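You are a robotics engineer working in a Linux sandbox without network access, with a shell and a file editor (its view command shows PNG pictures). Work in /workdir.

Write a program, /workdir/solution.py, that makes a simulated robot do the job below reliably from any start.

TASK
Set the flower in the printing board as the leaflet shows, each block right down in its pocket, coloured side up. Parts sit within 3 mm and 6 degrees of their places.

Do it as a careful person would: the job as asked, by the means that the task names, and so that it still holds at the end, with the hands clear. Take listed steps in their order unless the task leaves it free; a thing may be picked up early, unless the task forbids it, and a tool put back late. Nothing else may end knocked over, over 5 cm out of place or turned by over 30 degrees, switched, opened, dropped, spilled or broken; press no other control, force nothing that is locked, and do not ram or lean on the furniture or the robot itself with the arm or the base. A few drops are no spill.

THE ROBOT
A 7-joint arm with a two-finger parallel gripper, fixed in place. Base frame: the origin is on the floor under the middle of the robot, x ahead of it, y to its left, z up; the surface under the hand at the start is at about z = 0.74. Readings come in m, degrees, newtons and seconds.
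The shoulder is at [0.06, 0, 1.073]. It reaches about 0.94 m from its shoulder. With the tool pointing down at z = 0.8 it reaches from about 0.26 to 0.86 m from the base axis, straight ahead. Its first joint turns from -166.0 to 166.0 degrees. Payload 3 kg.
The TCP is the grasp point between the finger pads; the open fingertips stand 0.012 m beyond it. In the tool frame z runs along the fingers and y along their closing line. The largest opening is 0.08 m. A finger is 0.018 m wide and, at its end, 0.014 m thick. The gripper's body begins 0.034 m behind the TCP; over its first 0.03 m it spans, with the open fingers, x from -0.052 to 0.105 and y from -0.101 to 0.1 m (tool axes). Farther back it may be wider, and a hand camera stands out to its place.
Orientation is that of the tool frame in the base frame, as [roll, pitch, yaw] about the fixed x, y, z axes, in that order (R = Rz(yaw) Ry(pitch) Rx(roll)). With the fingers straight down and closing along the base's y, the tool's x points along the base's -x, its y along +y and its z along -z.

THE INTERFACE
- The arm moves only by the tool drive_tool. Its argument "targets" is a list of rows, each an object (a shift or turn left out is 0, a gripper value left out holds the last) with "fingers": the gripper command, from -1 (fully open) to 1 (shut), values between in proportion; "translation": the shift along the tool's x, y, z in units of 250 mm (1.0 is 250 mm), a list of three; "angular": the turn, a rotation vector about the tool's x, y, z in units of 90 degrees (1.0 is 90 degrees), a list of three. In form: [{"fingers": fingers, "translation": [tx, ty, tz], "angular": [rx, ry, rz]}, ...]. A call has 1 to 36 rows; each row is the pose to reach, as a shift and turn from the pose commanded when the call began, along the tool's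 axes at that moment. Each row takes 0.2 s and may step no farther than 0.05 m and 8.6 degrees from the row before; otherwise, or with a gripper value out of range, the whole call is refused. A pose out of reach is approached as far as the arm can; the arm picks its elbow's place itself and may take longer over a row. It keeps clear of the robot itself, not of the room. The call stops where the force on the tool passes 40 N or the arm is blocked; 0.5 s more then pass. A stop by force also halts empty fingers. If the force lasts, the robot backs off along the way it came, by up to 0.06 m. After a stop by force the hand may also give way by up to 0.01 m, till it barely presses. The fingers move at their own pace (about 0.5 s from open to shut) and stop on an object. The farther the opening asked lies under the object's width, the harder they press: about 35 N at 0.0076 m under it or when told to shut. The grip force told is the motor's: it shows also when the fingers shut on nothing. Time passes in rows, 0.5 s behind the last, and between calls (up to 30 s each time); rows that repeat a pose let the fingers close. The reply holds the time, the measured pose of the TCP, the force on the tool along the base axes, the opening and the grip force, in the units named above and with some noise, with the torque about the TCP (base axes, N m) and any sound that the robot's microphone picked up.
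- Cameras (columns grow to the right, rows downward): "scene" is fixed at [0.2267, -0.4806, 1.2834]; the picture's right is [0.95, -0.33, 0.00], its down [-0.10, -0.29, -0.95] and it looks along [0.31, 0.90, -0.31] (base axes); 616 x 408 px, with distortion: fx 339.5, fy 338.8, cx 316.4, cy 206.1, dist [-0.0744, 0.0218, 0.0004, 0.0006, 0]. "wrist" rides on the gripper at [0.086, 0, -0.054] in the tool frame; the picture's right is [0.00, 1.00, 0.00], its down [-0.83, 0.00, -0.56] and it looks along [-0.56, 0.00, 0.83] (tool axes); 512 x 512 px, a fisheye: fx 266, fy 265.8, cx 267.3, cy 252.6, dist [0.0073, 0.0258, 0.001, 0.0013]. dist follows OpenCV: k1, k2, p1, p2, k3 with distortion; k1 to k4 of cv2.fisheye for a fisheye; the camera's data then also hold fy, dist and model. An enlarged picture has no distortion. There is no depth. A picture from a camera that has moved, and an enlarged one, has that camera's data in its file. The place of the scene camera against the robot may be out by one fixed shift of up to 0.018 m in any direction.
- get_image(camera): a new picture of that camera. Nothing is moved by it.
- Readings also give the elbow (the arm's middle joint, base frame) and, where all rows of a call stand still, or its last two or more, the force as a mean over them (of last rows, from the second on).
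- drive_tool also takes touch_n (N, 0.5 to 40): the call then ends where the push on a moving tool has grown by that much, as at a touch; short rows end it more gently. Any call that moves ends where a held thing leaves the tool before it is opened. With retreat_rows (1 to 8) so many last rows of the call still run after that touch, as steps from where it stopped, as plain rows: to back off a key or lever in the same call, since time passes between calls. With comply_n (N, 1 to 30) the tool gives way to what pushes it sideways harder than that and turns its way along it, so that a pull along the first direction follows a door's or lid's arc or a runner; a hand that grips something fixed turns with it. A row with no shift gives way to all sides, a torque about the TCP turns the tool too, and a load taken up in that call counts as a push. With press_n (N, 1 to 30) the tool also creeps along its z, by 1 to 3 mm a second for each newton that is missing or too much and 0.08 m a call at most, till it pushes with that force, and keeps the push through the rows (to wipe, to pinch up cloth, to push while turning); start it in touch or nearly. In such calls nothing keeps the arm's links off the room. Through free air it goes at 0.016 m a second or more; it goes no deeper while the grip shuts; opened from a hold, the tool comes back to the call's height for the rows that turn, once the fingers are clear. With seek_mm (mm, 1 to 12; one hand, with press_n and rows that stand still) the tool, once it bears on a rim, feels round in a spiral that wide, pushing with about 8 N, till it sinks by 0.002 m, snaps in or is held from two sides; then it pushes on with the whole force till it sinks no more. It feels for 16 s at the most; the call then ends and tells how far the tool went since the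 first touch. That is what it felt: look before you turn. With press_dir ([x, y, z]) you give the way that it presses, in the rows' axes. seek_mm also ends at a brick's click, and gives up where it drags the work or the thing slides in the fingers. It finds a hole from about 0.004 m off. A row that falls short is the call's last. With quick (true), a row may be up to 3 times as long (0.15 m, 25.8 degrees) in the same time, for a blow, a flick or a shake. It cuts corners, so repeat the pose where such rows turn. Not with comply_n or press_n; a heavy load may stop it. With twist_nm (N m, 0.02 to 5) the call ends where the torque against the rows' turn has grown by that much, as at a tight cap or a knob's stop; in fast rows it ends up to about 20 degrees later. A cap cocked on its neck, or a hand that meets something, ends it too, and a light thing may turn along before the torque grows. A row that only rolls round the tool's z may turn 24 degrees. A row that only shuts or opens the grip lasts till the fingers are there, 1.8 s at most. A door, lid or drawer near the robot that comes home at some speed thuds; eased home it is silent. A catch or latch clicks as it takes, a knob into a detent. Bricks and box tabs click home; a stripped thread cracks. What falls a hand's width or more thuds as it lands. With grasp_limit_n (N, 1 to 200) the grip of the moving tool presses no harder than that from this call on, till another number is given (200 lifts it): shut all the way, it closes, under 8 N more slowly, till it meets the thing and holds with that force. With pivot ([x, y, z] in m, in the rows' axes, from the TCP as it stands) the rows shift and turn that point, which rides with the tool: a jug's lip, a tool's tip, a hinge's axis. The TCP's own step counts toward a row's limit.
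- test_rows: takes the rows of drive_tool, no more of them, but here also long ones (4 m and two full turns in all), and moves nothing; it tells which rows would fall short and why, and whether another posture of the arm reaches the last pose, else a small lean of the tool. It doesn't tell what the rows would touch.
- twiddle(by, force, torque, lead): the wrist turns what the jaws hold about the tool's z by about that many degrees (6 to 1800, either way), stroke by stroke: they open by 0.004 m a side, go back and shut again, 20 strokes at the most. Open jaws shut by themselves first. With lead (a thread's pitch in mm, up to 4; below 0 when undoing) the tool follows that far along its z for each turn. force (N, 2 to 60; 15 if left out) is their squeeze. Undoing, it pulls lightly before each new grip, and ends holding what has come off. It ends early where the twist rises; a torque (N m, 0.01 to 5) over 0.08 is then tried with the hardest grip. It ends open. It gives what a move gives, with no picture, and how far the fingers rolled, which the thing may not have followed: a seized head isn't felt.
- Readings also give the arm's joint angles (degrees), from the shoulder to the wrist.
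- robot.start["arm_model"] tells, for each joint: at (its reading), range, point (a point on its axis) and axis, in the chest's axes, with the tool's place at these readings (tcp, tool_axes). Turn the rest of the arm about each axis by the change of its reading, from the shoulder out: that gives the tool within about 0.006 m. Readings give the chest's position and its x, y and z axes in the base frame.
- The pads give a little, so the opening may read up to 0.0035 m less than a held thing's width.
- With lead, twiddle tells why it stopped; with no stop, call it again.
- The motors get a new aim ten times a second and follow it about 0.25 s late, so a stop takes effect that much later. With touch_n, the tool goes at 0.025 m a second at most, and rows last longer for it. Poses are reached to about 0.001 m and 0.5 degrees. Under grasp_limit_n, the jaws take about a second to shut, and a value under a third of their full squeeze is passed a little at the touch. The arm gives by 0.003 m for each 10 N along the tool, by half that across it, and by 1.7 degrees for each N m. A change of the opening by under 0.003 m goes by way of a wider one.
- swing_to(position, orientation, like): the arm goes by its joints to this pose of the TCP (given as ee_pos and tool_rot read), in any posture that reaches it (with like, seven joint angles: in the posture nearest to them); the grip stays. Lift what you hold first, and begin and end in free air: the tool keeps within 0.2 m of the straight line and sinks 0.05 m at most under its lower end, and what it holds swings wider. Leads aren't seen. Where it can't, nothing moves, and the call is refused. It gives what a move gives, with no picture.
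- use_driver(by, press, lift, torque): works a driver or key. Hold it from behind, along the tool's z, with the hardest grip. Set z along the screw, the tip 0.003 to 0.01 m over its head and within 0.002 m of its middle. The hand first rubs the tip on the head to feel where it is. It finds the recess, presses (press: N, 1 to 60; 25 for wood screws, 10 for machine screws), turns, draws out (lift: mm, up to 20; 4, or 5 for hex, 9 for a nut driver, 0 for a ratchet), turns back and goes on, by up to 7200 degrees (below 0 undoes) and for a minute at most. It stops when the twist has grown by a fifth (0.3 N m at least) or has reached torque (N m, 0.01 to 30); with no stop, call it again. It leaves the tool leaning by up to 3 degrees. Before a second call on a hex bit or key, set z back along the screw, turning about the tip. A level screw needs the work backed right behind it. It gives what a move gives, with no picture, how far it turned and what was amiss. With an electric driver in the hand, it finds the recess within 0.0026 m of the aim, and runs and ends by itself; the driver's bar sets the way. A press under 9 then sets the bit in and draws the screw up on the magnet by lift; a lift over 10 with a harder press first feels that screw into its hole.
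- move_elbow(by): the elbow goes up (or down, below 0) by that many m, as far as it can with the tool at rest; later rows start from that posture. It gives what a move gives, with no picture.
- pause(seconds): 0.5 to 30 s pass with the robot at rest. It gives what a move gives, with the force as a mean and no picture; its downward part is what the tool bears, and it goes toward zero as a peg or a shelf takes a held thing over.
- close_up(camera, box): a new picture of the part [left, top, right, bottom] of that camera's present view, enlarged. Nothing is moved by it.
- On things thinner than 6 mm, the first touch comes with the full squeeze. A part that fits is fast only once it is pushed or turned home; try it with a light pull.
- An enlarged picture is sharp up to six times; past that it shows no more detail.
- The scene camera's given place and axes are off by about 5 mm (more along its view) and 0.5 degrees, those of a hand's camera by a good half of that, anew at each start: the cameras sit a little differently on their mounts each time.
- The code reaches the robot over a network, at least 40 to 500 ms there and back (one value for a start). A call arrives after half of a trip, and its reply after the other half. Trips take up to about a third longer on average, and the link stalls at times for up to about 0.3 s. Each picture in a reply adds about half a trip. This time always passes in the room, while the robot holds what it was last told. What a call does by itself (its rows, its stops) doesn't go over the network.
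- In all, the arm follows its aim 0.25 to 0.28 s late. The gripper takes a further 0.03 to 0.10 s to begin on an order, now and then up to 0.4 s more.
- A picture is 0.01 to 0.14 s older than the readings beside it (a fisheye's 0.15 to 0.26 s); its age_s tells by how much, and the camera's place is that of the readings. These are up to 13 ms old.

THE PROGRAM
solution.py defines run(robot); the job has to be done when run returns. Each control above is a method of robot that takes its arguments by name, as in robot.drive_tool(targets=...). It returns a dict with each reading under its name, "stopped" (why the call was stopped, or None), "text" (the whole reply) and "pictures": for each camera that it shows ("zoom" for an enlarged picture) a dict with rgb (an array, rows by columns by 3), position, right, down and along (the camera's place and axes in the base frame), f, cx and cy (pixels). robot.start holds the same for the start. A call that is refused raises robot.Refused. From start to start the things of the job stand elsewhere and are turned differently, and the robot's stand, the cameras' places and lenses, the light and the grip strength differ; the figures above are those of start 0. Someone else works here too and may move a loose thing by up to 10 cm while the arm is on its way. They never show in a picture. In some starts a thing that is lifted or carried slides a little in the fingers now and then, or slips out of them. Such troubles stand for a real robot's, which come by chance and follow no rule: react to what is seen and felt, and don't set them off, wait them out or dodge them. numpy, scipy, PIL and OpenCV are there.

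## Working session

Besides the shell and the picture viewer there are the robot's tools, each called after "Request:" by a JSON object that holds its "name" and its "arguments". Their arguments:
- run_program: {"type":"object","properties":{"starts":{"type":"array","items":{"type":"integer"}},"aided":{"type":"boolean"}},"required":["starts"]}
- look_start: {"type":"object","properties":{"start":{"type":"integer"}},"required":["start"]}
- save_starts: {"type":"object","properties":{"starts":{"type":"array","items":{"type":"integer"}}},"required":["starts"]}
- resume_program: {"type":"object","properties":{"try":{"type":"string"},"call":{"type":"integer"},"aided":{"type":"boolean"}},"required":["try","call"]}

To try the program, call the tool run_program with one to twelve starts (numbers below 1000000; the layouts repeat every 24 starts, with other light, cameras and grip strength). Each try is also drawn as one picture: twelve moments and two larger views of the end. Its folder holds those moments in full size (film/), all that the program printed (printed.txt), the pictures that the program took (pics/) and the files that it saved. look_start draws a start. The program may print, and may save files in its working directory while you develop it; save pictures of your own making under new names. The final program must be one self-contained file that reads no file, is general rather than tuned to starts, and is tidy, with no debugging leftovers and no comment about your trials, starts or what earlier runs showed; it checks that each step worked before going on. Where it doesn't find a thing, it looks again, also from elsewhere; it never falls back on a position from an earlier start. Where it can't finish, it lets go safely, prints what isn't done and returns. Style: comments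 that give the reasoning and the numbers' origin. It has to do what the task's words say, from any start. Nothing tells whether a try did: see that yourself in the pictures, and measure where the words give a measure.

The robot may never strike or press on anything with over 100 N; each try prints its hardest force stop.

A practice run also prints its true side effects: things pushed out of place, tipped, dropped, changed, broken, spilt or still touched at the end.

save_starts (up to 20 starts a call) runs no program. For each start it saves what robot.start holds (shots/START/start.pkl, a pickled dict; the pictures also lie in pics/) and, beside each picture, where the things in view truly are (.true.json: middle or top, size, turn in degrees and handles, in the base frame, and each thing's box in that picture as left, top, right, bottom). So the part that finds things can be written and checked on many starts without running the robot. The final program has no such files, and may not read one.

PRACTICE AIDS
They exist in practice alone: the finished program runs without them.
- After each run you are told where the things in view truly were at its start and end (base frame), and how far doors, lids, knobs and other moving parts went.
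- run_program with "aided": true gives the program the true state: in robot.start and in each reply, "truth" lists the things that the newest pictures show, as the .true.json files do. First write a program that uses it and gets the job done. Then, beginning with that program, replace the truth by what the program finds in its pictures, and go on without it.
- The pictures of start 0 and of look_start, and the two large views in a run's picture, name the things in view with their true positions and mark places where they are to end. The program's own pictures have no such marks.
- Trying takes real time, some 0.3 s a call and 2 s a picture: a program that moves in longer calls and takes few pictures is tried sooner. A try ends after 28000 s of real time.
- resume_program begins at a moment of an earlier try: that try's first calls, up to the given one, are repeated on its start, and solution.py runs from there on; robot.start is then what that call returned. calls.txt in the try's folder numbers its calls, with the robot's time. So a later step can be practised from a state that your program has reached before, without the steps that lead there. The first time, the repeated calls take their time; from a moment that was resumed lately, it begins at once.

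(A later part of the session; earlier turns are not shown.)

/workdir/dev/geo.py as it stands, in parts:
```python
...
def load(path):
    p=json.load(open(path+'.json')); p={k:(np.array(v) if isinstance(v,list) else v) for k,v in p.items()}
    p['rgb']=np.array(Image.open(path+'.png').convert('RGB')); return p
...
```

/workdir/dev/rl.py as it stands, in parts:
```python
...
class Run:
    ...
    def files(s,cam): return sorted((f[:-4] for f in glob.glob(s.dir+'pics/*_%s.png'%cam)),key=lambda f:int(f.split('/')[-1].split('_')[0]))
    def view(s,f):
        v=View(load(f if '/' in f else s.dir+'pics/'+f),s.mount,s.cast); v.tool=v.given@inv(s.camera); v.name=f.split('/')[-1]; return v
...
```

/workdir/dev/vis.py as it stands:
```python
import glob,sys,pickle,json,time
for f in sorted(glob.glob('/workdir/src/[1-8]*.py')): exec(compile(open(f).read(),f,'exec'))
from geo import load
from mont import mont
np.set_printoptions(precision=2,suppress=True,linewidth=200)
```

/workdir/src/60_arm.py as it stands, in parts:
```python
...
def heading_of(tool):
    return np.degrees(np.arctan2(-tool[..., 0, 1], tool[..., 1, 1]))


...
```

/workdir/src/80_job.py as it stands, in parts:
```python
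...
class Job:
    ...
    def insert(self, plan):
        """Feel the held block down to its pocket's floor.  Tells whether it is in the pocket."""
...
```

```bash
cd /workdir && cat src/80_job.py src/90_run.py
```

```text
# ----------------------------------------------------------------------------------- the job

class Job:
    def __init__(self, robot):
        self.robot, self.arm = robot, Arm(robot)
        self.mount, self.cast = np.eye(4), None          # of the hand camera
        self.wide = View(robot.start["pictures"]["wrist"])
        self.camera = inv(self.arm.pose) @ self.wide.given
        self.board = self.leaflet = None
        self.pockets = []                                # each as the block that is to sit in it
        self.filled = []                                 # the pockets that are seen to be
        self.loose = []                                  # all other blocks, as last seen

    @property
    def table(self):
        return self.board[2, 3] - BOARD_THICKNESS

    def empty_pockets(self, kind):
        return [pocket for pocket in self.pockets if pocket.kind is kind and pocket not in self.filled]

    def missing(self):
        """The kinds of which a block's place isn't known."""
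        known = [block.kind for block in self.filled + self.loose]
        return [kind for kind in KINDS if known.count(kind) < kind.count]

    def obstacles(self, without=None):
        blocks = [block for block in self.filled + self.loose if block is not without]
        return Obstacles(self.board, self.leaflet, blocks)

    def planner(self, block, pockets):
        return Planner(self.arm, self.board, self.obstacles(without=block), block, pockets)

    # Moving about

    def travel(self, goal, gap=None):
        """Go to a pose over the table: straight, or else by way of places that are higher and
        farther from the leaflet, where the arm is also less stretched."""
        arm, obstacles = self.arm, self.obstacles()
        routes = []
        for back, up in ((0, 0), (0.07, 0), (0.14, 0), (0.07, 0.03), (0.14, 0.06)):
            aside = shift(*-back * self.board[:2, 0], up)
            stops = [arm.aim, aside @ arm.aim, aside @ goal, goal] if back else [arm.aim, goal]
            route = [pose for leg in zip(stops, stops[1:]) for pose in arm.way(*leg)]
            tools = np.array(route)
            routes.append(((~obstacles.allow(tools, max(arm.gap, gap or 0))).sum(),
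                           np.isinf(arm.strain(tools)).sum(), len(routes), route))
            if routes[-1][:2] == (0, 0):
                break
        if len(routes) > 1: print("   routes", [r[:3] for r in routes])  #DBG
        return arm.drive(min(routes)[-1], gap)

    def outlook(self, x, y, z, heading, lean):
        """A tool pose over the board's frame, drawn toward the robot till it is in easy reach."""
        tool = self.board @ shift(x, y, z) @ turn(z=heading) @ turn(y=-lean) @ DOWN
        inward = unit(self.arm.shoulder[:2] - tool[:2, 3])
        steps = np.arange(0, 0.2, 0.01)
        tools = np.array([shift(*inward * step) @ tool for step in steps])
        return tools[np.argmin(self.arm.strain(tools) + 10 * steps)]

    # Looking

    def picture(self):
        self.arm.settle()
        return View(self.robot.get_image(camera="wrist")["pictures"]["wrist"], self.mount, self.cast)

    def close_up(self, points, margin=0.1):
        """An enlarged picture of the hand camera that holds these points."""
        self.arm.settle()
        self.wide.given, self.wide.mount = self.arm.pose @ self.camera, self.mount
        pixels = self.wide.pixels(points)
        half = min((0.5 + margin) * np.ptp(pixels, axis=0).max(), 0.38 * self.wide.size.min())
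        middle = np.clip((pixels.min(0) + pixels.max(0)) / 2, half, self.wide.size - 1 - half)
        box = [int(side) for side in (*middle - half, *middle + half)]
        return View(self.robot.close_up(camera="wrist", box=box)["pictures"]["zoom"],
                    self.mount, self.cast)

    def board_guesses(self):
        """Where the board may be: by the first pictures, then by new ones from along the table."""
        found = [search_board(View(picture)) for picture in self.robot.start["pictures"].values()]
        for bearing in (0, 35, 70, 0, -35, -70, None):
            yield from (pose for score, pose in sorted(found, key=lambda f: -f[0]) if score > 0.4)
            if bearing is not None:
                self.arm.move(turn(z=bearing) @ shift(0.5, 0, TABLE_Z + 0.28) @ DOWN)
                found = [search_board(self.picture()), search_board(self.scene_view())]

    def scene_view(self):
        return View(self.robot.get_image(camera="scene")["pictures"]["scene"])

    def find_board(self):
        """Confirm a guess from above, higher than the leaflet's top."""
        for guess in self.board_guesses():
            x, y = carried(guess, BOARD_MIDDLE)[:2] - self.arm.shoulder[:2]
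            self.arm.move(shift(*self.arm.shoulder[:2]) @ turn(z=np.degrees(np.arctan2(y, x)))
                          @ shift(np.clip(np.hypot(x, y) - 0.04, 0.4, 0.68), 0, TABLE_Z + 0.29)
                          @ turn(y=-8) @ DOWN, WIDEST)
            view = self.picture()
            score, self.board = search_board(view)
            print("board", round(score, 2), self.board[:3, 3], yaw_of(self.board))  #DBG
            if score > 0.6:                              # about 0.85 if it is the board
                self.cast = view.cast
                return view
        raise GiveUp("the board wasn't found")

    def find_leaflet(self, view):
        score, pose = search_leaflet(view, self.board)
        print("leaflet", round(score, 2), (inv(self.board) @ pose)[:2, 3], yaw_of(inv(self.board) @ pose))  #DBG
        if score > 0.5:                                  # about 0.7 with a finger in the way
            self.leaflet = pose
        return score > 0.5

    def read_leaflet(self, view):
        """The kinds of the six petals, from the leaflet's drawing of the finished board."""
        for sideways in (0.0, 0.08, -0.08, 0.0):
            if self.find_leaflet(view) or self.find_leaflet(self.scene_view()):
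                flower = carried(self.leaflet, on_card(DRAWN_FLOWER + lattice(*[(-0.05, 0.05)] * 2)))
                sideways += carried(inv(self.board), flower.mean(0))[1]
            self.arm.move(self.outlook(-0.06, sideways, 0.2, 0, 18))
            view = self.picture()
            if self.find_leaflet(view):
                flower = carried(self.leaflet, on_card(DRAWN_FLOWER + lattice(*[(-0.05, 0.05)] * 2)))
                petals = read_petals(self.close_up(flower), self.leaflet)
                if petals:
                    return petals
        raise GiveUp("the leaflet couldn't be read")

    def measure_board(self):
        """Calibrate on the board from three headings and several leans.  The hand stands so that
        all pockets are in the picture and none behind a finger."""
        views = []
        for higher in (0.0, 0.03):
            for x, y, z, heading, lean in ((-0.13, 0, 0.17, 0, 18), (-0.05, -0.01, 0.15, -90, 0),
                                           (0.06, 0, 0.16, 0, -18), (-0.05, 0.01, 0.15, 90, 0)):
                self.travel(self.outlook(x, y, z + higher, heading, lean))
                views.append(self.close_up(carried(self.board, BOARD_CORNERS), margin=-0.05))
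            board, mount, agreed = calibrate(views, self.board)
            print("calibrated", board[:3, 3] / MM, yaw_of(board), mount[:3, 3] / MM, rotation_vector(mount), agreed)  #DBG
            if agreed > 0.6:
                self.board, self.mount = board, mount
                return
        raise GiveUp("the pockets couldn't be measured")

    def over_board(self, point):
        place = carried(inv(self.board), point)[:2]
        return bool((place > BOARD_CORNERS[0, :2]).all() and (place < BOARD_CORNERS[2, :2]).all())

    def worth_a_look(self, view, point):
        """Not seen at a grazing angle (under 25 degrees), and not a drawing on the leaflet."""
        x, y, _ = carried(inv(self.leaflet), point)
        return unit(view.eye - point)[2] > 0.42 and (x < 0 or abs(y) > LEAFLET_SIZE[0] / 2)

    def in_sight(self, view, block):
        """In the picture, and in front of the fingertips."""
        to_tool = self.camera @ inv(view.given)
        eye, sight = carried(to_tool, view.eye), (block.points - view.eye) @ to_tool[:3, :3].T
        passing = eye[0] + sight[:, 0] * (FINGERTIP - eye[2]) / np.maximum(sight[:, 2], 1e-6)
        clear = view.shows(block.points) & (passing > 10 * MM)
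        return clear.mean() > 0.8 and self.worth_a_look(view, block.middle)

    def unexplained(self, view, blocks):
        """The paint in a picture, less that of these blocks, which may be 2 mm off."""
        masks = view.colour_masks()
        for block in blocks:
            known = np.uint8(cap_mask(view, block.kind.shape, block.pose))
            margin = round(2 * MM * view.focal[0] / apart(view.pose, block.pose))
            masks[block.kind.colour] &= cv2.dilate(known, np.ones([2 * margin + 1] * 2)) == 0
        return masks

    def strays(self, view, blocks):
        """Patches of paint that these blocks don't explain: (colour, patch, middle)."""
        return [(colour, patch, middle) for colour, mask in self.unexplained(view, blocks).items()
                for patch, middle in patches(view, mask, self.table + BLOCK_HEIGHT)
                if self.worth_a_look(view, middle)]

    def look(self, sought=None):
        """Bring the loose blocks up to date with a new picture.  Gives it and those seen in it.
        One that is partly hidden is kept as it was, unless it is the one sought."""
        view = self.picture()
        masks, seen = view.colour_masks(), []
        for block in [block for block in self.loose if block is sought or self.in_sight(view, block)]:
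            pose, agreed = block.pose, 1
            if not block.inspected:
                pose, agreed = fit_block([view], block.kind, pose, LEVEL, (5, 3, 2, 1.5))
            cap = cv2.erode(np.uint8(cap_mask(view, block.kind.shape, pose)), np.ones((5, 5))) > 0
            painted = (masks[block.kind.colour] & cap).sum() >= 0.4 * cap.sum()
            if painted and agreed > 0.7:
                block.pose = pose
                seen.append(block)
            elif block is sought or not painted:
                print("   gone", block.kind.name, block.pose[:3, 3] / MM, painted, round(agreed, 2))  #DBG
                self.loose.remove(block)
        others = [block for block in self.loose if block not in seen]
        known = self.filled + seen + [block for block in others if block.inspected]
        for colour, patch, middle in self.strays(view, known):
            block = None if self.over_board(middle) else upright_block(view, colour, patch, middle)
            seen += [block] if block else []
        self.loose = seen + [old for old in others if all(norm(old.middle - new.middle) > 0.015 for new in seen)]
        return view, seen

    def inspect(self, kinds, place):
        """Look at a place from three sides for a block of these kinds, all of one colour.  The
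        views slant by about 45 degrees, since one that is upside down shows paint only aside."""
        options = lattice(range(0, 360, 20), (0, 15, -15, 30), (0.07, 0.11, 0.15), (-0.04, 0, 0.04, 0.08))
        tools = np.array([shift(*place) @ turn(z=heading) @ turn(y=-lean) @ shift(past, 0, height) @ DOWN
                          for heading, lean, height, past in options])
        sides = unit((tools @ self.camera)[:, :3, 3] - place)
        costs = (np.where(self.obstacles().allow(tools, WIDEST), self.arm.strain(tools), np.inf)
                 + abs(options) @ (0, 0.03, 10, 0) + 8 * abs(sides[:, 2] - 0.7))
        sights, bodies = [], [block.points for block in self.filled + self.loose]
        if not self.over_board(place):
            bodies.append(carried(self.board, BOARD_CORNERS))
        for _ in range(3 if np.isfinite(costs.min()) else 0):
            best = np.argmin(costs + 0.2 * norm(tools - self.arm.aim, axis=(1, 2)))
            costs += 6 * np.maximum(sides @ sides[best], 0) ** 4         # the next from elsewhere
            self.travel(tools[best], WIDEST)
            view = self.close_up(place + lattice(*[(-0.055, 0.055)] * 2, [0]), margin=0)
            paint = self.unexplained(view, self.filled + self.loose)[kinds[0].colour]
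            hidden = sum(view.outline(body) for body in bodies)
            sights.append((view, np.where(paint, 1, np.where(hidden, 0, -1))))
        levels = self.board[2, 3] - np.array([BOARD_THICKNESS, POCKET_DEPTH, 0])
        block = lying_block(sights, kinds, place, levels) if sights else None
        import pickle; pickle.dump(([(v.rgb.astype("uint8"), v.given, v.focal, v.middle, i.astype("int8")) for v, i in sights], [k.name for k in kinds], place), open("inspect%d.pkl" % self.arm.reading["clock"], "wb"))  #DBG
        if block:
            pockets = [pocket for pocket in self.empty_pockets(block.kind) if seated(block.pose, pocket)]
            self.filled += pockets
            self.loose += [] if pockets else [block]

    def examine(self, views):
        """Inspect what stray paint in these pictures could be a missing block, the largest first."""
        inspected = []
        while self.missing() and len(inspected) < 6:
            strays = [(colour, patch, middle) for view in views
                      for colour, patch, middle in self.strays(view, self.filled + self.loose)
                      if any(kind.colour == colour for kind in self.missing())
                      and all(norm(middle - other) > 0.02 for other in inspected)]
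            if not strays:
                break
            colour, _, middle = max(strays, key=lambda stray: stray[1].sum())
            print("   inspect", colour, middle / MM)  #DBG
            inspected.append(middle)
            self.inspect([kind for kind in self.missing() if kind.colour == colour], middle)

    def search(self, outlooks):
        """Look from one place after another till no block is missing.  Those that are upright on
        the table are known at a glance."""
        views = []
        for outlook in outlooks:
            if self.missing():
                self.travel(self.outlook(*outlook), WIDEST)
                views.append(self.look()[0])
        self.examine(views)

    def find_missing(self, near=None):
        """Search near a place first, then all over the table, then again from other sides."""
        if near is not None:
            x, y, _ = carried(inv(self.board), near)
            self.search([(min(x + 0.03, 0.03), y, 0.17, 0, 0)])
        self.search([(-0.06, 0.25, 0.15, 90, -8), (-0.08, 0.42, 0.15, 90, -8), (-0.16, 0.1, 0.15, 0, -8),
                     (-0.16, -0.1, 0.15, 0, -8), (-0.06, -0.25, 0.15, -90, -8),
                     (-0.08, -0.42, 0.15, -90, -8), (-0.02, 0, 0.17, 0, 10)])
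        self.search([(x, y, 0.18, 0, 15) for x, side in ((-0.02, -1), (-0.22, 1))
                     for y in side * np.array([-0.5, -0.3, -0.1, 0.1, 0.3, 0.5])])
        for b in self.loose: print("   seen", b.kind.name, b.pose[:3, 3] / MM, round(yaw_of(b.pose), 1))  #DBG

    def sits(self, pocket, view):
        """Whether an oblique close-up shows the right block level and right down in its pocket:
        a block that stood 2 mm proud would seem shifted by as much."""
        pose, agreed = fit_block([view], pocket.kind, pocket.pose, LEVEL, (2, 1.2))
        d = inv(pocket.pose) @ pose; print("   sits", d[:2, 3] / MM, round(yaw_of(d), 1), round(agreed, 2))  #DBG
        return agreed > 0.7 and seated(pose, pocket)

    # Handling

    def plan(self, kind):
        """What to do next in this step of the leaflet.  A block on the board goes first, as it
        may lie over a pocket; if its turn hasn't come, it is only set aside."""
        pockets = self.empty_pockets(kind)
        plans = [self.planner(block, pockets if block.kind is kind else []).best()
                 for block in self.loose if self.over_board(block.middle)]
        if not plans:
            # The wrist can't turn every petal to every pocket, so share the pockets out.
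            blocks = [block for block in self.loose if block.kind is kind][:len(pockets)]
            table = [[self.planner(block, [pocket]).best() for pocket in pockets] for block in blocks]
            plans = min(([row[column] for row, column in zip(table, columns)]
                         for columns in itertools.permutations(range(len(pockets)))),
                        key=lambda plans: sum(min(plan.cost, 100) for plan in plans))
        return min(plans + [Plan(np.inf)], key=lambda plan: plan.cost)

    def approach(self, kind):
        """Come over a block and see it there, since it may have been moved.  Gives the plan."""
        seen = []
        for _ in range(6):
            plan = self.plan(kind)
            if np.isinf(plan.cost):
                break
            hover = plan.block.pose @ plan.grip.taking @ shift(z=-HOVER)
            print("   plan", plan.block.kind.name, round(plan.cost, 2), "direct" if plan.pocket else "DETOUR %s" % plan.target[:3, 3], plan.block.pose[:3, 3] / MM, round(yaw_of(plan.block.pose), 1), "grip", np.round(Rotation.from_matrix((plan.grip.taking @ DOWN)[:3, :3]).as_euler("ZYX", degrees=True)), round(plan.grip.gap - plan.grip.width, 3))  #DBG
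            near = plan.block in seen and apart(hover, self.arm.aim) < 0.03
            if self.travel(hover, plan.grip.gap) and near:
                return plan
            view, seen = self.look(plan.block)
            if plan.block.kind in self.missing():
                self.examine([view])
                self.find_missing(near=plan.block.middle)
        return None

    def take(self, plan):
        """Tells whether the block is then in the fingers as planned."""
        arm, tool = self.arm, plan.block.pose @ plan.grip.taking
        arm.feel(tool, touch_n=5)
        if apart(arm.pose, tool) < 4 * MM:
            arm.set_gap(0)
            print("   gripped", arm.gap, plan.grip.width, (arm.pose - tool)[:3, 3] / MM)  #DBG
            # The pads give by up to 3.5 mm; a block that is only set aside may be held any way.
            if arm.holding and (not plan.pocket or abs(arm.gap + MM - plan.grip.width) < 3 * MM):
                return True
        print("   NOT TAKEN", (arm.pose - tool)[:3, 3] / MM, arm.reading["joint angles"])  #DBG
        arm.failures.append(tool)
        self.let_go(plan.grip.gap)
        return False

    def carry(self, plan):
        """Lift the block 15 mm above all that is on its way and bring it over its target."""
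        arm, shape = self.arm, plan.block.kind.shape
        over = plan.target @ plan.grip.holding
        tools = np.array(arm.way(arm.aim, over))
        room = self.obstacles().room(carried(tools @ inv(plan.grip.holding), shape.hull))
        over[2, 3] = (tools[:, 2, 3] - room).max() + 15 * MM
        return arm.rise(max(over[2, 3] - arm.aim[2, 3], 5 * MM)) and self.travel(over)

    def held_pose(self, kind, expected):
        """The block's pose in the tool's frame, as it may have slid; None if it isn't seen there."""
        view = self.close_up(carried(self.arm.aim @ expected, kind.shape.hull), margin=0.25)
        if not self.arm.holding:
            return None
        tool = self.arm.pose
        pose, agreed = fit_block([view], kind, tool @ expected, GRIPPED, (4, 2, 1, 0.7))
        if agreed < 0.8:
            print("   (held", agreed)  #DBG
            sight = (view, np.where(view.colour_masks()[kind.colour], 1, -1))
            slid = search_pose([sight], kind.shape, tool @ expected, (5, 1, 5, 0, 10, 4))
            pose, agreed = max((pose, agreed), fit_block([view], kind, slid, GRIPPED, (2, 1, 0.7)),
                               key=lambda fit: fit[1])
        d = inv(expected) @ inv(tool) @ pose; print("   held", d[:3, 3] / MM, rotation_vector(d), round(agreed, 2))  #DBG
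        return inv(tool) @ pose if agreed > 0.5 else None

    def insert(self, plan):
        """Feel the held block down to its pocket's floor.  Tells whether it is in the pocket."""
        arm, held = self.arm, inv(plan.grip.holding)

        def tool_for(height):                            # of the block over the pocket's floor
            return shift(z=height) @ plan.target @ inv(held)

        def height():
            return (arm.pose @ held - plan.target)[2, 3]

        for _ in range(3):
            held = self.held_pose(plan.block.kind, held)
            if held is None or not arm.feel(tool_for(POCKET_DEPTH + 4 * MM), touch_n=3, step=3 * MM):
                break
            arm.feel(tool_for(-3 * MM), touch_n=3, step=MM)
            print("   down", (arm.pose @ held - plan.target)[:3, 3] / MM)  #DBG
            if arm.holding and MM < height() < POCKET_DEPTH / 2:         # it rubs on a wall
                arm.feel(tool_for(-3 * MM), touch_n=8, step=MM)
                print("   pushed", (arm.pose @ held - plan.target)[:3, 3] / MM, arm.reading["contact_force"])  #DBG
            if arm.holding and height() > POCKET_DEPTH / 3:              # the arm missed by over the play
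                arm.press([arm.aim] * 2, 8, seek_mm=3)                   # too light to slide the grip
                print("   sought", (arm.pose @ held - plan.target)[:3, 3] / MM)  #DBG
            if height() < POCKET_DEPTH / 3:
                return True
            arm.rise(15 * MM)
        return False

    def let_go(self, gap):
        self.arm.set_gap(gap)
        self.arm.move(self.arm.aim @ shift(z=-HOVER))

    def set_down(self):
        """Lower the block till it bears, and open so that it is free to settle."""
        self.arm.feel(shift(z=self.table - self.arm.aim[2, 3]) @ self.arm.aim, touch_n=2, step=2 * MM)
        self.let_go(self.arm.gap + SETTLING)

    def drag(self, plan):
        arm, tool = self.arm, plan.block.pose @ plan.grip.taking
        arm.set_gap(0)
        if not (arm.feel(tool, touch_n=2) and arm.feel(shift(z=-0.02) @ tool, touch_n=2, step=2 * MM)):
            step = (plan.target - plan.block.pose)[:3, 3]
            arm.press([shift(*part * step) @ arm.aim for part in np.linspace(0, 1, 11)], 5)
        arm.move(arm.aim @ shift(z=-HOVER))

    def move_block(self, plan):
        """Carry a plan out, and find where the block is afterwards."""
        arm, pocket = self.arm, plan.pocket
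        self.loose.remove(plan.block)
        if not plan.grip.width:
            self.drag(plan)
        elif self.take(plan) and self.carry(plan) and pocket and self.insert(plan):
            self.let_go(plan.grip.width + RELEASE)
            if self.sits(pocket, self.close_up(pocket.points)):
                self.filled.append(pocket)
        elif arm.holding:
            if pocket:                                   # back to the table, for a new grip
                print("   NOT INSERTED")  #DBG
                planner = self.planner(plan.block, [pocket])
                self.carry(planner.parking(plan.grip, *planner.free_places()))
            self.set_down()
        if plan.block.kind in self.missing():
            self.find_missing(near=arm.aim[:3, 3])

    def prepare(self):
        petals = self.read_leaflet(self.find_board())
        print("petals", [k.colour for k in petals])  #DBG
        self.measure_board()
        seat = shift(z=BLOCK_HEIGHT - POCKET_DEPTH)
        self.pockets = [Block(kind, self.board @ pose @ seat)
                        for kind, (_, pose) in zip([CENTRE, *petals, STALK, LEAVES, LEAVES], RIMS)]
        import pickle; pickle.dump((self.board, self.mount, self.cast, self.leaflet, self.camera), open("cal.pkl", "wb"))  #DBG
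        self.find_missing()

    def review(self):
        """With the hand well clear, see whether all blocks still sit."""
        self.travel(self.outlook(-0.1, 0, 0.17, 0, 15), WIDEST)
        view = self.close_up(np.vstack([pocket.points for pocket in self.pockets]), margin=0.03)
        self.filled = [pocket for pocket in self.pockets if self.sits(pocket, view)]
        self.loose = []
        self.find_missing(near=self.board[:3, 3])

    def work(self):
        self.prepare()
        tries = Counter()
        while len(self.filled) < len(self.pockets):
            kind = next(kind for kind in KINDS if self.empty_pockets(kind))
            tries[kind] += 1
            print("==", kind.name, self.arm.reading["clock"])  #DBG
            if tries[kind] > kind.count + 10:
                raise GiveUp(f"a {kind.name} doesn't go into its pocket")
            plan = self.approach(kind)
            if not plan:                                 # look at everything afresh, once
                self.loose = []
                self.find_missing()
                plan = self.approach(kind)
            if plan:
                self.move_block(plan)
            elif self.empty_pockets(kind):
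                raise GiveUp(f"no {kind.name} is found where it can be gripped")
            if len(self.filled) == len(self.pockets):
                self.review()
        print("filled", len(self.filled), self.arm.reading["clock"])  #DBG

    def break_off(self, trouble):
        """Leave nothing in the fingers, get the hand clear and tell what is left to do."""
        left = [pocket.kind.name for pocket in self.pockets if pocket not in self.filled]
        print(f"Not done: {trouble}. Still to be set: {', '.join(left) if self.pockets else 'all blocks'}.")
        if self.arm.holding:
            self.set_down()
        self.arm.rise(HOVER)


def run(robot):
    np.set_printoptions(precision=2, suppress=True, linewidth=200)  #DBG
    job = Job(robot)
    try:
        job.work()
    except (GiveUp, robot.Refused) as trouble:
        job.break_off(trouble)
    print(" " * 2600 + ".")  #DBG
```

```bash
cd /workdir && ls dev runs | head -120; cat dev/ed.py dev/rl.py dev/test_fumble.py dev/show.sh dev/brief.py dev/t11.py
```

```text
dev:
base0.py
brief.py
cal5.pkl
ed.py
fitboard.py
fitboard2.py
geo.py
m1.png
m2.png
mont.py
pix.pkl
rl.py
show.sh
solution_v1.py
t1.py
t10.py
t11.py
t12.py
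t13.py
t14.py
t15.py
t16.py
t17.py
t18.py
t19.py
t2.py
t20.py
t21.py
t3.py
t4.py
t5.py
t6.py
t7.py
t8.py
t9.py
test_drag.py
test_fumble.py
tip2d.py
vis.py

runs:
001_start0
003_start5
004_start5
005_start5
006_start5
007_start5
008_start5
009_start0
009_start1
009_start2
009_start3
010_start10
010_start11
010_start4
010_start6
010_start7
010_start8
010_start9
011_start29
012_start25
012_start28
012_start30
012_start35
013_start25
013_start27
013_start31
013_start59
014_start24
014_start26
014_start32
014_start33
014_start34
014_start83
def sub(name,old,new,count=1):
    import glob
    p=glob.glob('/workdir/src/%s*.py'%name)[0]; s=open(p).read()
    assert old in s,(name,old[:60])
    open(p,'w').write(s.replace(old,new,count))
def span(name,a,b,new):
    import glob
    p=glob.glob('/workdir/src/%s*.py'%name)[0]; s=open(p).read()
    i=s.index(a); j=s.index(b,i) if b else len(s)
    open(p,'w').write(s[:i]+new+s[j:])
from vis import *
KS=[CENTRE,YELLOW,ORANGE,YELLOW,ORANGE,YELLOW,ORANGE,STALK,LEAVES,LEAVES]
class Run:
    def __init__(s,n,start='*'):
        s.dir=glob.glob('/workdir/runs/%03d_start%s/'%(n,start))[0]
        s.board,s.mount,s.cast,s.leaflet,s.camera=pickle.load(open(s.dir+'cal.pkl','rb'))
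        ks=list(KS)
        for l in open(s.dir+'printed.txt'):
            if l.startswith('petals'): ks[1:7]=[YELLOW if c=='yellow' else ORANGE for c in eval(l[7:])]
        s.pockets=[Block(k,s.board@p@shift(z=15*MM)) for k,(_,p) in zip(ks,RIMS)]
    def files(s,cam): return sorted((f[:-4] for f in glob.glob(s.dir+'pics/*_%s.png'%cam)),key=lambda f:int(f.split('/')[-1].split('_')[0]))
    def view(s,f):
        v=View(load(f if '/' in f else s.dir+'pics/'+f),s.mount,s.cast); v.tool=v.given@inv(s.camera); v.name=f.split('/')[-1]; return v
def draw(v,kind,pose,img=None,col=(0,255,255)):
    img=np.uint8(np.clip(v.rgb*1.2,0,255)).copy() if img is None else img
    pts,_,_=cap_border(kind.shape,carried(inv(pose),v.eye))
    for u in v.pixels(carried(pose,pts)): cv2.circle(img,tuple(np.int32(u*16)),12,col,-1,cv2.LINE_AA,4)
    return img
def maskimg(v):
    m=v.colour_masks(); img=np.uint8(v.rgb.mean(2,keepdims=True).repeat(3,2)*0.6)
    for c,col in dict(brown=(200,0,200),orange=(255,90,0),yellow=(255,255,0),green=(0,220,0)).items(): img[m[c]]=col
    return img
def rgb8(v): return np.uint8(np.clip(v.rgb,0,255))
def truth(st):
    out={}
    for cam in ('scene','wrist'):
        for t in json.load(open('/workdir/shots/%d/pics/000_%s.true.json'%(st,cam)))['things']:
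            k=[k for k in KINDS if t['name']==k.name+' block']
            if k: out[tuple(t['centre'])]=Block(k[0],shift(*t['centre'][:2],.763)@turn(z=t['yaw']+(180 if k[0].shape is PETAL else 0)))
    return list(out.values())
def survey_views(r):
    out=[]
    for f in r.files('wrist'):
        v=r.view(f)
        if v.tool[2,3]<0.83: break
        if v.tool[2,3]<0.95: out.append(v)
    return out
ALL=[(8,5)]+[(9,s) for s in range(4)]+[(10,s) for s in (4,6,7,8,9,10,11)]
def sights_of(r,f):
    data,names,place=pickle.load(open(f,'rb')); out=[]
    for rgb,given,focal,middle,img in data:
        v=View(dict(rgb=rgb,right=given[:3,0],down=given[:3,1],along=given[:3,2],position=given[:3,3],f=focal[0],fy=focal[1],cx=middle[0],cy=middle[1]),r.mount,np.ones(3)); out.append((v,img))
    return out,[k for k in KINDS if k.name in names],place
def inspections(r): return sorted(glob.glob(r.dir+'inspect*.pkl'),key=lambda f:int(f.split('inspect')[-1][:-4]))


class Fumbler(Job):
    """Practice only: lets blocks fall on purpose."""
    def __init__(self, robot):
        super().__init__(robot)
        self.rng = np.random.default_rng(int(robot.start["pictures"]["wrist"]["rgb"].sum()) + SEED)
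        self.left = {k: n for k, n in zip(KINDS, FUMBLES)}
        self.true = []

    def picture(self):
        self.arm.settle()
        r = self.robot.get_image(camera="wrist"); self.true = r.get("truth") or []
        return View(r["pictures"]["wrist"], self.mount, self.cast)

    def inspect(self, kinds, place):
        super().inspect(kinds, place)
        things = self.true if isinstance(self.true, list) else sum((v["things"] if isinstance(v, dict) else v for v in self.true.values()), [])
        for t in things:
            if "block" in t["name"] and norm(np.array(t["centre"][:2]) - place[:2]) < 0.05 and any(k.name in t["name"] for k in kinds):
                print("   TRUE", t["name"], t["centre"], "tilt", t["tilt"], "board", carried(inv(self.board), t["centre"])[:2])
        if self.loose and self.loose[-1].inspected: print("   MINE", self.loose[-1].middle / MM, "tilt", round(tilt_of(self.loose[-1].pose)))

    def insert(self, plan):
        kind, arm, rng = plan.block.kind, self.arm, self.rng
        if self.left[kind] <= 0 or rng.random() > 1.3 * self.left[kind] / len(self.empty_pockets(kind)):
            return super().insert(plan)
        self.left[kind] -= 1
        obstacles = self.obstacles()
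        for _ in range(200):
            roll = rng.uniform(-25, 25) if kind is CENTRE else rng.choice([-1, 1]) * rng.uniform(25, 75)
            spot = carried(self.board, [rng.uniform(-0.18, 0.05), rng.uniform(-0.13, 0.13), 0.03])
            tool = arm.aim @ turn(x=roll); tool[:3, 3] = spot
            tool = shift(*spot) @ turn(z=rng.uniform(-40, 40)) @ shift(*-spot) @ tool
            tools = np.array([shift(z=z) @ tool for z in np.arange(0, 0.09, 0.003)])
            ok = obstacles.allow(tools, 0.05) & (obstacles.room(carried(tools @ inv(plan.grip.holding), kind.shape.hull)) > 0.005) & (arm.strain(tools) < 0.5)
            if ok.any():
                break
        tool = tools[ok.argmax()]
        print("   FUMBLE", kind.name, round(roll), carried(inv(self.board), tool[:3, 3]))
        arm.rise(0.05); back = arm.aim
        arm.move(shift(z=0.03) @ tool); arm.move(tool); arm.set_gap(plan.grip.width + 0.02); arm.rise(0.04); arm.move(shift(*arm.aim[:3, 3] - back[:3, 3]) @ back)
        return False


def run(robot):
    np.set_printoptions(precision=2, suppress=True, linewidth=200)
    job = Fumbler(robot)
    try:
        job.work()
    except GiveUp as trouble:
        print("Not done:", trouble)
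    print(" " * 2600 + ".")
#!/bin/bash
# brief log of a run
for r in "$@"; do echo "#### $r"; grep -v "^   seen\|^ *$\|sank and bears" /workdir/runs/${r}/printed.txt | cut -c1-${W:-150}; done
import sys,glob,re
import numpy as np
for d in sorted(sum((glob.glob('/workdir/runs/%03d_*'%int(n) if n.isdigit() else '/workdir/runs/'+n) for n in sys.argv[1:]),[])):
    L=[l.rstrip() for l in open(d+'/printed.txt') if len(l.strip())>1]
    print('####',d.split('/')[-1],'pics',len(glob.glob(d+'/pics/*.png')),'|',' '.join(l.split()[0][0]+l.split()[1] for l in L if l.startswith(('board','leaflet'))),''.join(c[0] for l in L if l.startswith('petals') for c in eval(l[7:])),[l[11:33]+l.split()[-1][:4] for l in L if l.startswith('calib')])
    held=[float(l.split()[-1]) for l in L if l.startswith('   held')]; sits=[float(l.split()[-1]) for l in L if l.startswith('   sits')]
    if held and sits: print('  held min',min(held),'sits min',min(sits),'seeks',sum('sought' in l for l in L),'steps',sum(l.startswith('==') for l in L))
    step='';last=''
    for l in L:
        if l.startswith('=='): step=l; continue
        nums=[float(x) for x in re.findall(r'-?\d+\.\d*',l)]
        w=l.split()[0]
        if w in('board','leaflet','petals','calibrated','seen','down') or 'sank and bears' in l: continue
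        if w=='plan' and 'direct' in l and nums[0]<4: continue
        if w=='gripped' and max(map(abs,nums[2:]))<2.5 and abs(nums[0]+.001-nums[1])<.001: continue
        if w=='held' and nums[-1]>=.8 and max(map(abs,nums[:6]))<4: continue
        if w=='sought' and abs(nums[2])<1.5: continue
        if w=='sits' and nums[-1]>.75 and np.hypot(*nums[:2])<1.6: continue
        if w=='routes' and re.search(r'\(0\), np.int64\(0\), \d\)\]',l): continue
        if w=='plan':
            key=l.split()[1]
            if key==last: continue
            last=key
        else: last=''
        if w in('inspect','routes','upright','gone'): continue
        if step and w in('FUMBLE','STOP'): print(' ',step); step=''
        print(re.sub(r'(\d\d\d)\.\d*',r'\1',re.sub(' +',' ',l)).replace('np.int64','').replace('np.float64','').replace('the commanded pose is now the measured one','')[:190])
from rl import *
def job(n,st):
    class R: start=pickle.load(open('../shots/%d/start.pkl'%st,'rb'))
    r=Run(n,st); j=Job(R); j.board,j.leaflet,j.camera,j.pockets=r.board,r.leaflet,r.camera,r.pockets
    j.loose=truth(st)
    for b in j.loose: b.pose[2,3]=r.board[2,3]+.003
    return j
if __name__=='__main__':
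  for n,st in ALL:
    j=job(n,st); a=j.arm
    print(st,'shoulder',a.shoulder,'board',j.board[:2,3],round(yaw_of(j.board)),len(j.loose),np.sort([norm(b.middle[:2]-a.shoulder[:2]) for b in j.loose]), 'pockets',max(norm(b.middle[:2]-a.shoulder[:2]) for b in j.pockets).round(2))
  print(a.upper,a.fore,a.hand,a.offset,np.degrees(a.crank))
  for n,st in ((10,4),(10,11)):
    j=job(n,st); a=j.arm
    for b in j.loose:
        pl=j.planner(b,j.empty_pockets(b.kind)); p=pl.best(); d=b.middle[:2]-a.shoulder[:2]
        print(st,b.kind.name,b.middle,carried(inv(j.board),b.middle),round(norm(d),3),round((yaw_of(b.pose)-np.degrees(np.arctan2(d[1],d[0]))+90)%180-90),round(p.cost,1),bool(p.pocket))
```

```bash
cd /workdir && ls runs/014_start26 | head; head -c 3000 runs/014_start26/calls.txt; grep -n "STOP\|NOT TAKEN" runs/014_start26/printed.txt | head -30
```

```text
cal.pkl
calls.txt
film
film.png
inspect111.pkl
inspect225.pkl
inspect338.pkl
pics
printed.txt
solution.py
1 3.9 s drive_tool
2 5.4 s pause
3 5.7 s get_image
4 8.8 s drive_tool
5 10.3 s pause
6 10.6 s get_image
7 13.2 s pause
8 13.5 s close_up
9 15.5 s drive_tool
10 17.2 s pause
11 17.5 s close_up
12 21.3 s drive_tool
13 22.9 s pause
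14 23.3 s close_up
15 27.1 s drive_tool
16 28.6 s pause
17 28.9 s close_up
18 32.8 s drive_tool
19 34.3 s pause
20 34.7 s close_up
21 37.5 s drive_tool
22 39.1 s pause
23 39.5 s get_image
24 42.0 s drive_tool
25 43.5 s pause
26 43.9 s get_image
27 47.8 s drive_tool
28 49.3 s pause
29 49.7 s get_image
30 52.4 s drive_tool
31 53.9 s pause
32 54.2 s get_image
33 58.2 s drive_tool
34 59.7 s pause
35 60.1 s get_image
36 63.9 s drive_tool
37 65.5 s pause
38 65.8 s get_image
39 67.4 s drive_tool
40 70.5 s drive_tool
41 72.0 s drive_tool
42 73.5 s drive_tool
43 76.8 s drive_tool
44 78.5 s drive_tool
45 80.8 s drive_tool
46 82.3 s drive_tool
47 83.8 s drive_tool
48 85.2 s drive_tool
49 87.1 s drive_tool
50 90.0 s drive_tool
51 91.6 s pause
52 92.0 s get_image
53 94.2 s drive_tool
54 95.7 s pause
55 96.1 s close_up
56 100.7 s drive_tool
57 102.4 s pause
58 102.7 s close_up
59 110.2 s drive_tool
60 111.7 s pause
61 112.1 s close_up
62 120.8 s drive_tool
63 122.4 s pause
64 122.7 s get_image
65 125.1 s drive_tool
66 128.0 s drive_tool
67 129.5 s drive_tool
68 130.9 s drive_tool
69 134.8 s drive_tool
70 138.4 s drive_tool
71 139.8 s drive_tool
72 141.3 s drive_tool
73 143.2 s drive_tool
74 144.7 s pause
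75 145.1 s get_image
76 148.3 s drive_tool
77 149.9 s pause
78 150.2 s get_image
79 151.8 s drive_tool
80 154.9 s drive_tool
81 156.3 s drive_tool
82 157.8 s drive_tool
83 161.1 s drive_tool
84 162.6 s pause
85 162.9 s close_up
86 164.7 s drive_tool
87 166.7 s drive_tool
88 170.1 s drive_tool
89 171.7 s drive_tool
90 173.1 s drive_tool
91 174.7 s pause
92 175.0 s close_up
93 177.4 s drive_tool
94 178.9 s pause
95 179.3 s get_image
96 180.9 s drive_tool
97 184.1 s drive_tool
98 185.7 s drive_tool
99 187.2 s drive_tool
100 189.7 s drive_tool
101 191.3 s drive_tool
102 195.0 s drive_tool
103 196.4 s drive_tool
104 197.7 s drive_tool
105 199.2 s drive_tool
106 201.7 s drive_tool
107 203.8 s drive_tool
108 205.4 s pause
109 205.8 s get_image
110 208.3 s drive_tool
111 209.8 s pause
112 210.1 s close_up
113 214.8 s drive_tool
114 216.3 s pause
115 216.6 s close_up
116 224.1 s drive_tool
117 225.7 s pause
118 226.0 s close_up
119 233.5 s drive_tool
120 235.0 s pause
121 235.3 s get_image
122 237.2 s drive_tool
123 240.2 s drive_tool
124 242.2 s drive_tool
125 243.7 s drive_tool
126 247.3 s drive_tool
127 248.8 s pause
128 249.2 s close_up
129 251.1 s drive_tool
130 253.3 s drive_tool
131 256.2 s drive_tool
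132 257.7 s drive_tool
133 259.1 s drive_tool
134 260.7 s pause
135 261.0 s close_up
136 263.5 s drive_tool
137 265.1 s pause
138 265.4 s get_image
139 267.1 s drive_tool
140 270.2 s drive_tool
141 271.7 s drive_tool
142 273.2 s drive_tool
143 277.1 s drive_tool
144 278.7 s pause
145 279.1 s close_up
146 281.0 s drive_tool
147 283.8 s drive56:   STOP 170.1 stopped in row 2: it sank and bears again, or is held from two sides; the commanded pose is now the measured one [0.7252, -0.0994, 0.7757] [5.7, 47.2, -15.7, 95.9, 18.6, 39.5, -79.7]
84:   STOP 256.2 stopped in row 2: it sank and bears again, or is held from two sides; the commanded pose is now the measured one [0.6707, -0.0683, 0.7744] [18.2, 42.1, -24.5, 109.6, 29.4, 35.0, 4.0]
93:   STOP 287.0 stopped in row 2: it sank and bears again, or is held from two sides; the commanded pose is now the measured one [0.7249, -0.1609, 0.7738] [-10.8, 47.5, -3.2, 93.3, 3.8, 39.0, -106.1]
128:   NOT TAKEN [ 7.72 10.36 24.71] [-0.5, 44.4, -32.4, 104.5, -142.0, -31.9, 98.2]
139:   NOT TAKEN [ 1.72 12.55 16.71] [-5.3, 43.7, -26.4, 104.1, -147.6, -30.8, 79.8]
150:   NOT TAKEN [-0.39 14.39 14.21] [-13.6, 42.9, -18.8, 103.5, -149.1, -31.2, 68.9]
161:   NOT TAKEN [-4.1   6.98 15.21] [-4.4, 44.3, -28.9, 104.7, -144.4, -31.3, 90.6]
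172:   NOT TAKEN [-2.38  0.35  8.35] [-5.4, 45.1, -27.7, 104.3, -145.0, -31.2, 93.6]
183:   NOT TAKEN [-3.5   2.11 11.21] [-0.9, 45.4, -32.9, 106.2, -140.1, -31.6, 101.8]
205:   NOT TAKEN [-5.91  1.21 -1.19] [26.2, 62.8, -53.7, 102.5, -146.5, -31.0, 62.3]
```

```bash
cd /workdir && sed -n 95,135p runs/014_start26/printed.txt | cut -c1-200; cd dev; python3 -c "
import pickle,numpy as np
s=pickle.load(open('../shots/0/start.pkl','rb'))
for k,v in s['arm_model'].items(): print(k,v)
print([k for k in s])
print(s['joint angles'])
"; python3 - <<'E'
import sys; sys.path.insert(0,'/workdir/dev')
import os; os.chdir('/workdir/dev')
from rl import *
r=Run(14,26)
for f in r.files('zoom')[-40:]+r.files('wrist')[-30:]:
    n=int(f.split('/')[-1].split('_')[0])
    if n<60:
        v=r.view(f); print(v.name, v.tool[:3,3], 'heading',round(heading_of(v.tool)), 'axis',v.tool[:3,2])
E
```

```text
   sits [ 0.03 -0.1 ] -1.9 1.0
== yellow petal 291.5
   plan yellow petal 6.0 DETOUR [ 0.55 -0.2   0.77] [ 489.56 -119.38  752.9 ] 144.0 grip [180.   0.  90.] 0.016
   plan yellow petal 6.0 DETOUR [ 0.55 -0.2   0.77] [ 489.56 -119.38  752.9 ] 144.0 grip [180.   0.  90.] 0.016
   gripped 0.0224 0.023000000000000003 [-0.42  0.52 -1.  ]
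   inspect yellow [ 547.55 -206.06  763.15]
   lying yellow petal [ 546.91 -201.02  752.05] [ 0.7  -0.71  0.03] [0.6, 0.65, 0.09, 0.11, 0.09]
   upright 0.7520144781940774 0.06
   TRUE yellow petal block [0.548, -0.213, 0.752] tilt 90 board [-0.18 -0.11]
   MINE [ 544.8  -212.51  749.25] tilt 88
   seen orange petal [ 656.67 -278.46  763.15] 91.5
   seen orange petal [712.26  61.6  763.15] 175.0
   seen leaf [ 805.88 -275.55  763.15] -119.8
   seen stalk [ 745.55 -423.79  763.15] 7.7
   seen orange petal [726.13 198.48 763.15] 176.4
   seen leaf [576.37 264.52 763.15] 141.3
   seen yellow petal [ 546.91 -201.02  752.05] 0.2
== yellow petal 338.9
   plan yellow petal 21.03 DETOUR [ 0.54 -0.19  0.77] [ 546.91 -201.02  752.05] 0.2 grip [-160.   -0. -100.] 0.018
   routes [(np.int64(0), np.int64(1), 0), (np.int64(0), np.int64(1), 1), (np.int64(0), np.int64(1), 2), (np.int64(0), np.int64(2), 3), (np.int64(0), np.int64(3), 4)]
   plan yellow petal 21.03 DETOUR [ 0.54 -0.19  0.77] [ 546.91 -201.02  752.05] 0.2 grip [-160.   -0. -100.] 0.018
   gripped 0.0227 0.023000000000000007 [-0.17 -1.    0.64]
   routes [(np.int64(0), np.int64(5), 0), (np.int64(0), np.int64(5), 1), (np.int64(0), np.int64(6), 2), (np.int64(0), np.int64(5), 3), (np.int64(0), np.int64(6), 4)]
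   seen orange petal [ 657.97 -278.16  763.15] 91.8
   seen leaf [ 808.36 -275.13  763.15] -120.5
   seen yellow petal [ 519.94 -214.11  763.15] 115.0
   seen orange petal [712.26  61.6  763.15] 175.0
   seen stalk [ 745.55 -423.79  763.15] 7.7
   seen orange petal [726.13 198.48 763.15] 176.4
   seen leaf [576.37 264.52 763.15] 141.3
== yellow petal 375.5
   plan yellow petal 2.29 direct [ 519.94 -214.11  763.15] 115.0 grip [180.  -5.   0.] 0.005
   plan yellow petal 1.56 direct [ 520.02 -214.36  763.15] 114.9 grip [180. -10.   0.] 0.01
   NOT TAKEN [ 7.72 10.36 24.71] [-0.5, 44.4, -32.4, 104.5, -142.0, -31.9, 98.2]
   seen orange petal [ 657.5  -278.69  763.15] 90.7
   seen yellow petal [ 520.14 -214.81  763.15] 114.9
   seen leaf [ 808.36 -275.13  763.15] -120.5
   seen orange petal [712.26  61.6  763.15] 175.0
   seen stalk [ 745.55 -423.79  763.15] 7.7
   seen orange petal [726.13 198.48 763.15] 176.4
   seen leaf [576.37 264.52 763.15] 141.3
at [47.38, -1.95, 0.67, 128.27, 0.03, 53.68, 48.03]
range [[-164.0, 164.0], [-99.0, 99.0], [-164.0, 164.0], [6.0, 174.0], [-164.0, 164.0], [-33.0, 179.0], [-209.0, 119.0]]
point [[0.06, 0.0, 0.0], [0.06, 0.0, 0.0], [0.0527, -0.0079, 0.3158], [0.1078, 0.0534, 0.3186], [0.3474, 0.3198, 0.1577], [0.3474, 0.3198, 0.1577], [0.4062, 0.3853, 0.0507]]
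axis [[0.0, 0.0, 1.0], [-0.7359, 0.6771, 0.0], [-0.0231, -0.0251, 0.9994], [-0.7438, 0.6685, -0.0004], [0.5388, 0.5991, -0.5923], [-0.7436, 0.6687, 0.0], [0.0, 0.0, -1.0]]
slides [False, False, False, False, False, False, False]
tcp [0.4062, 0.3852, -0.0493]
tool_axes [[-1.0, -0.0001, 0.0], [-0.0001, 1.0, 0.0], [0.0, 0.0, -1.0]]
['stopped', 'text', 'clock', 'ee_pos', 'tool_rot', 'contact_force', 'moment', 'finger_gap', 'grip_force', 'joint angles', 'elbow', 'chest position', 'chest axes', 'pictures', 'arm_model']
[47.4, -2.0, 0.7, 128.3, 0.0, 53.7, 48.0]
010_zoom [ 0.66 -0.22  0.96] heading 0 axis [ 0.31 -0.   -0.95]
014_zoom [ 0.6  -0.1   0.93] heading 0 axis [ 0.31 -0.   -0.95]
018_zoom [ 0.67 -0.11  0.91] heading -90 axis [ 0. -0. -1.]
022_zoom [ 0.76 -0.1   0.92] heading 0 axis [-0.3   0.   -0.95]
026_zoom [ 0.68 -0.09  0.91] heading 90 axis [ 0. -0. -1.]
045_wrist [ 0.67 -0.35  0.91] heading -90 axis [ 0.    0.14 -0.99]
049_wrist [0.64 0.09 0.81] heading -60 axis [ 0.  0. -1.]
```

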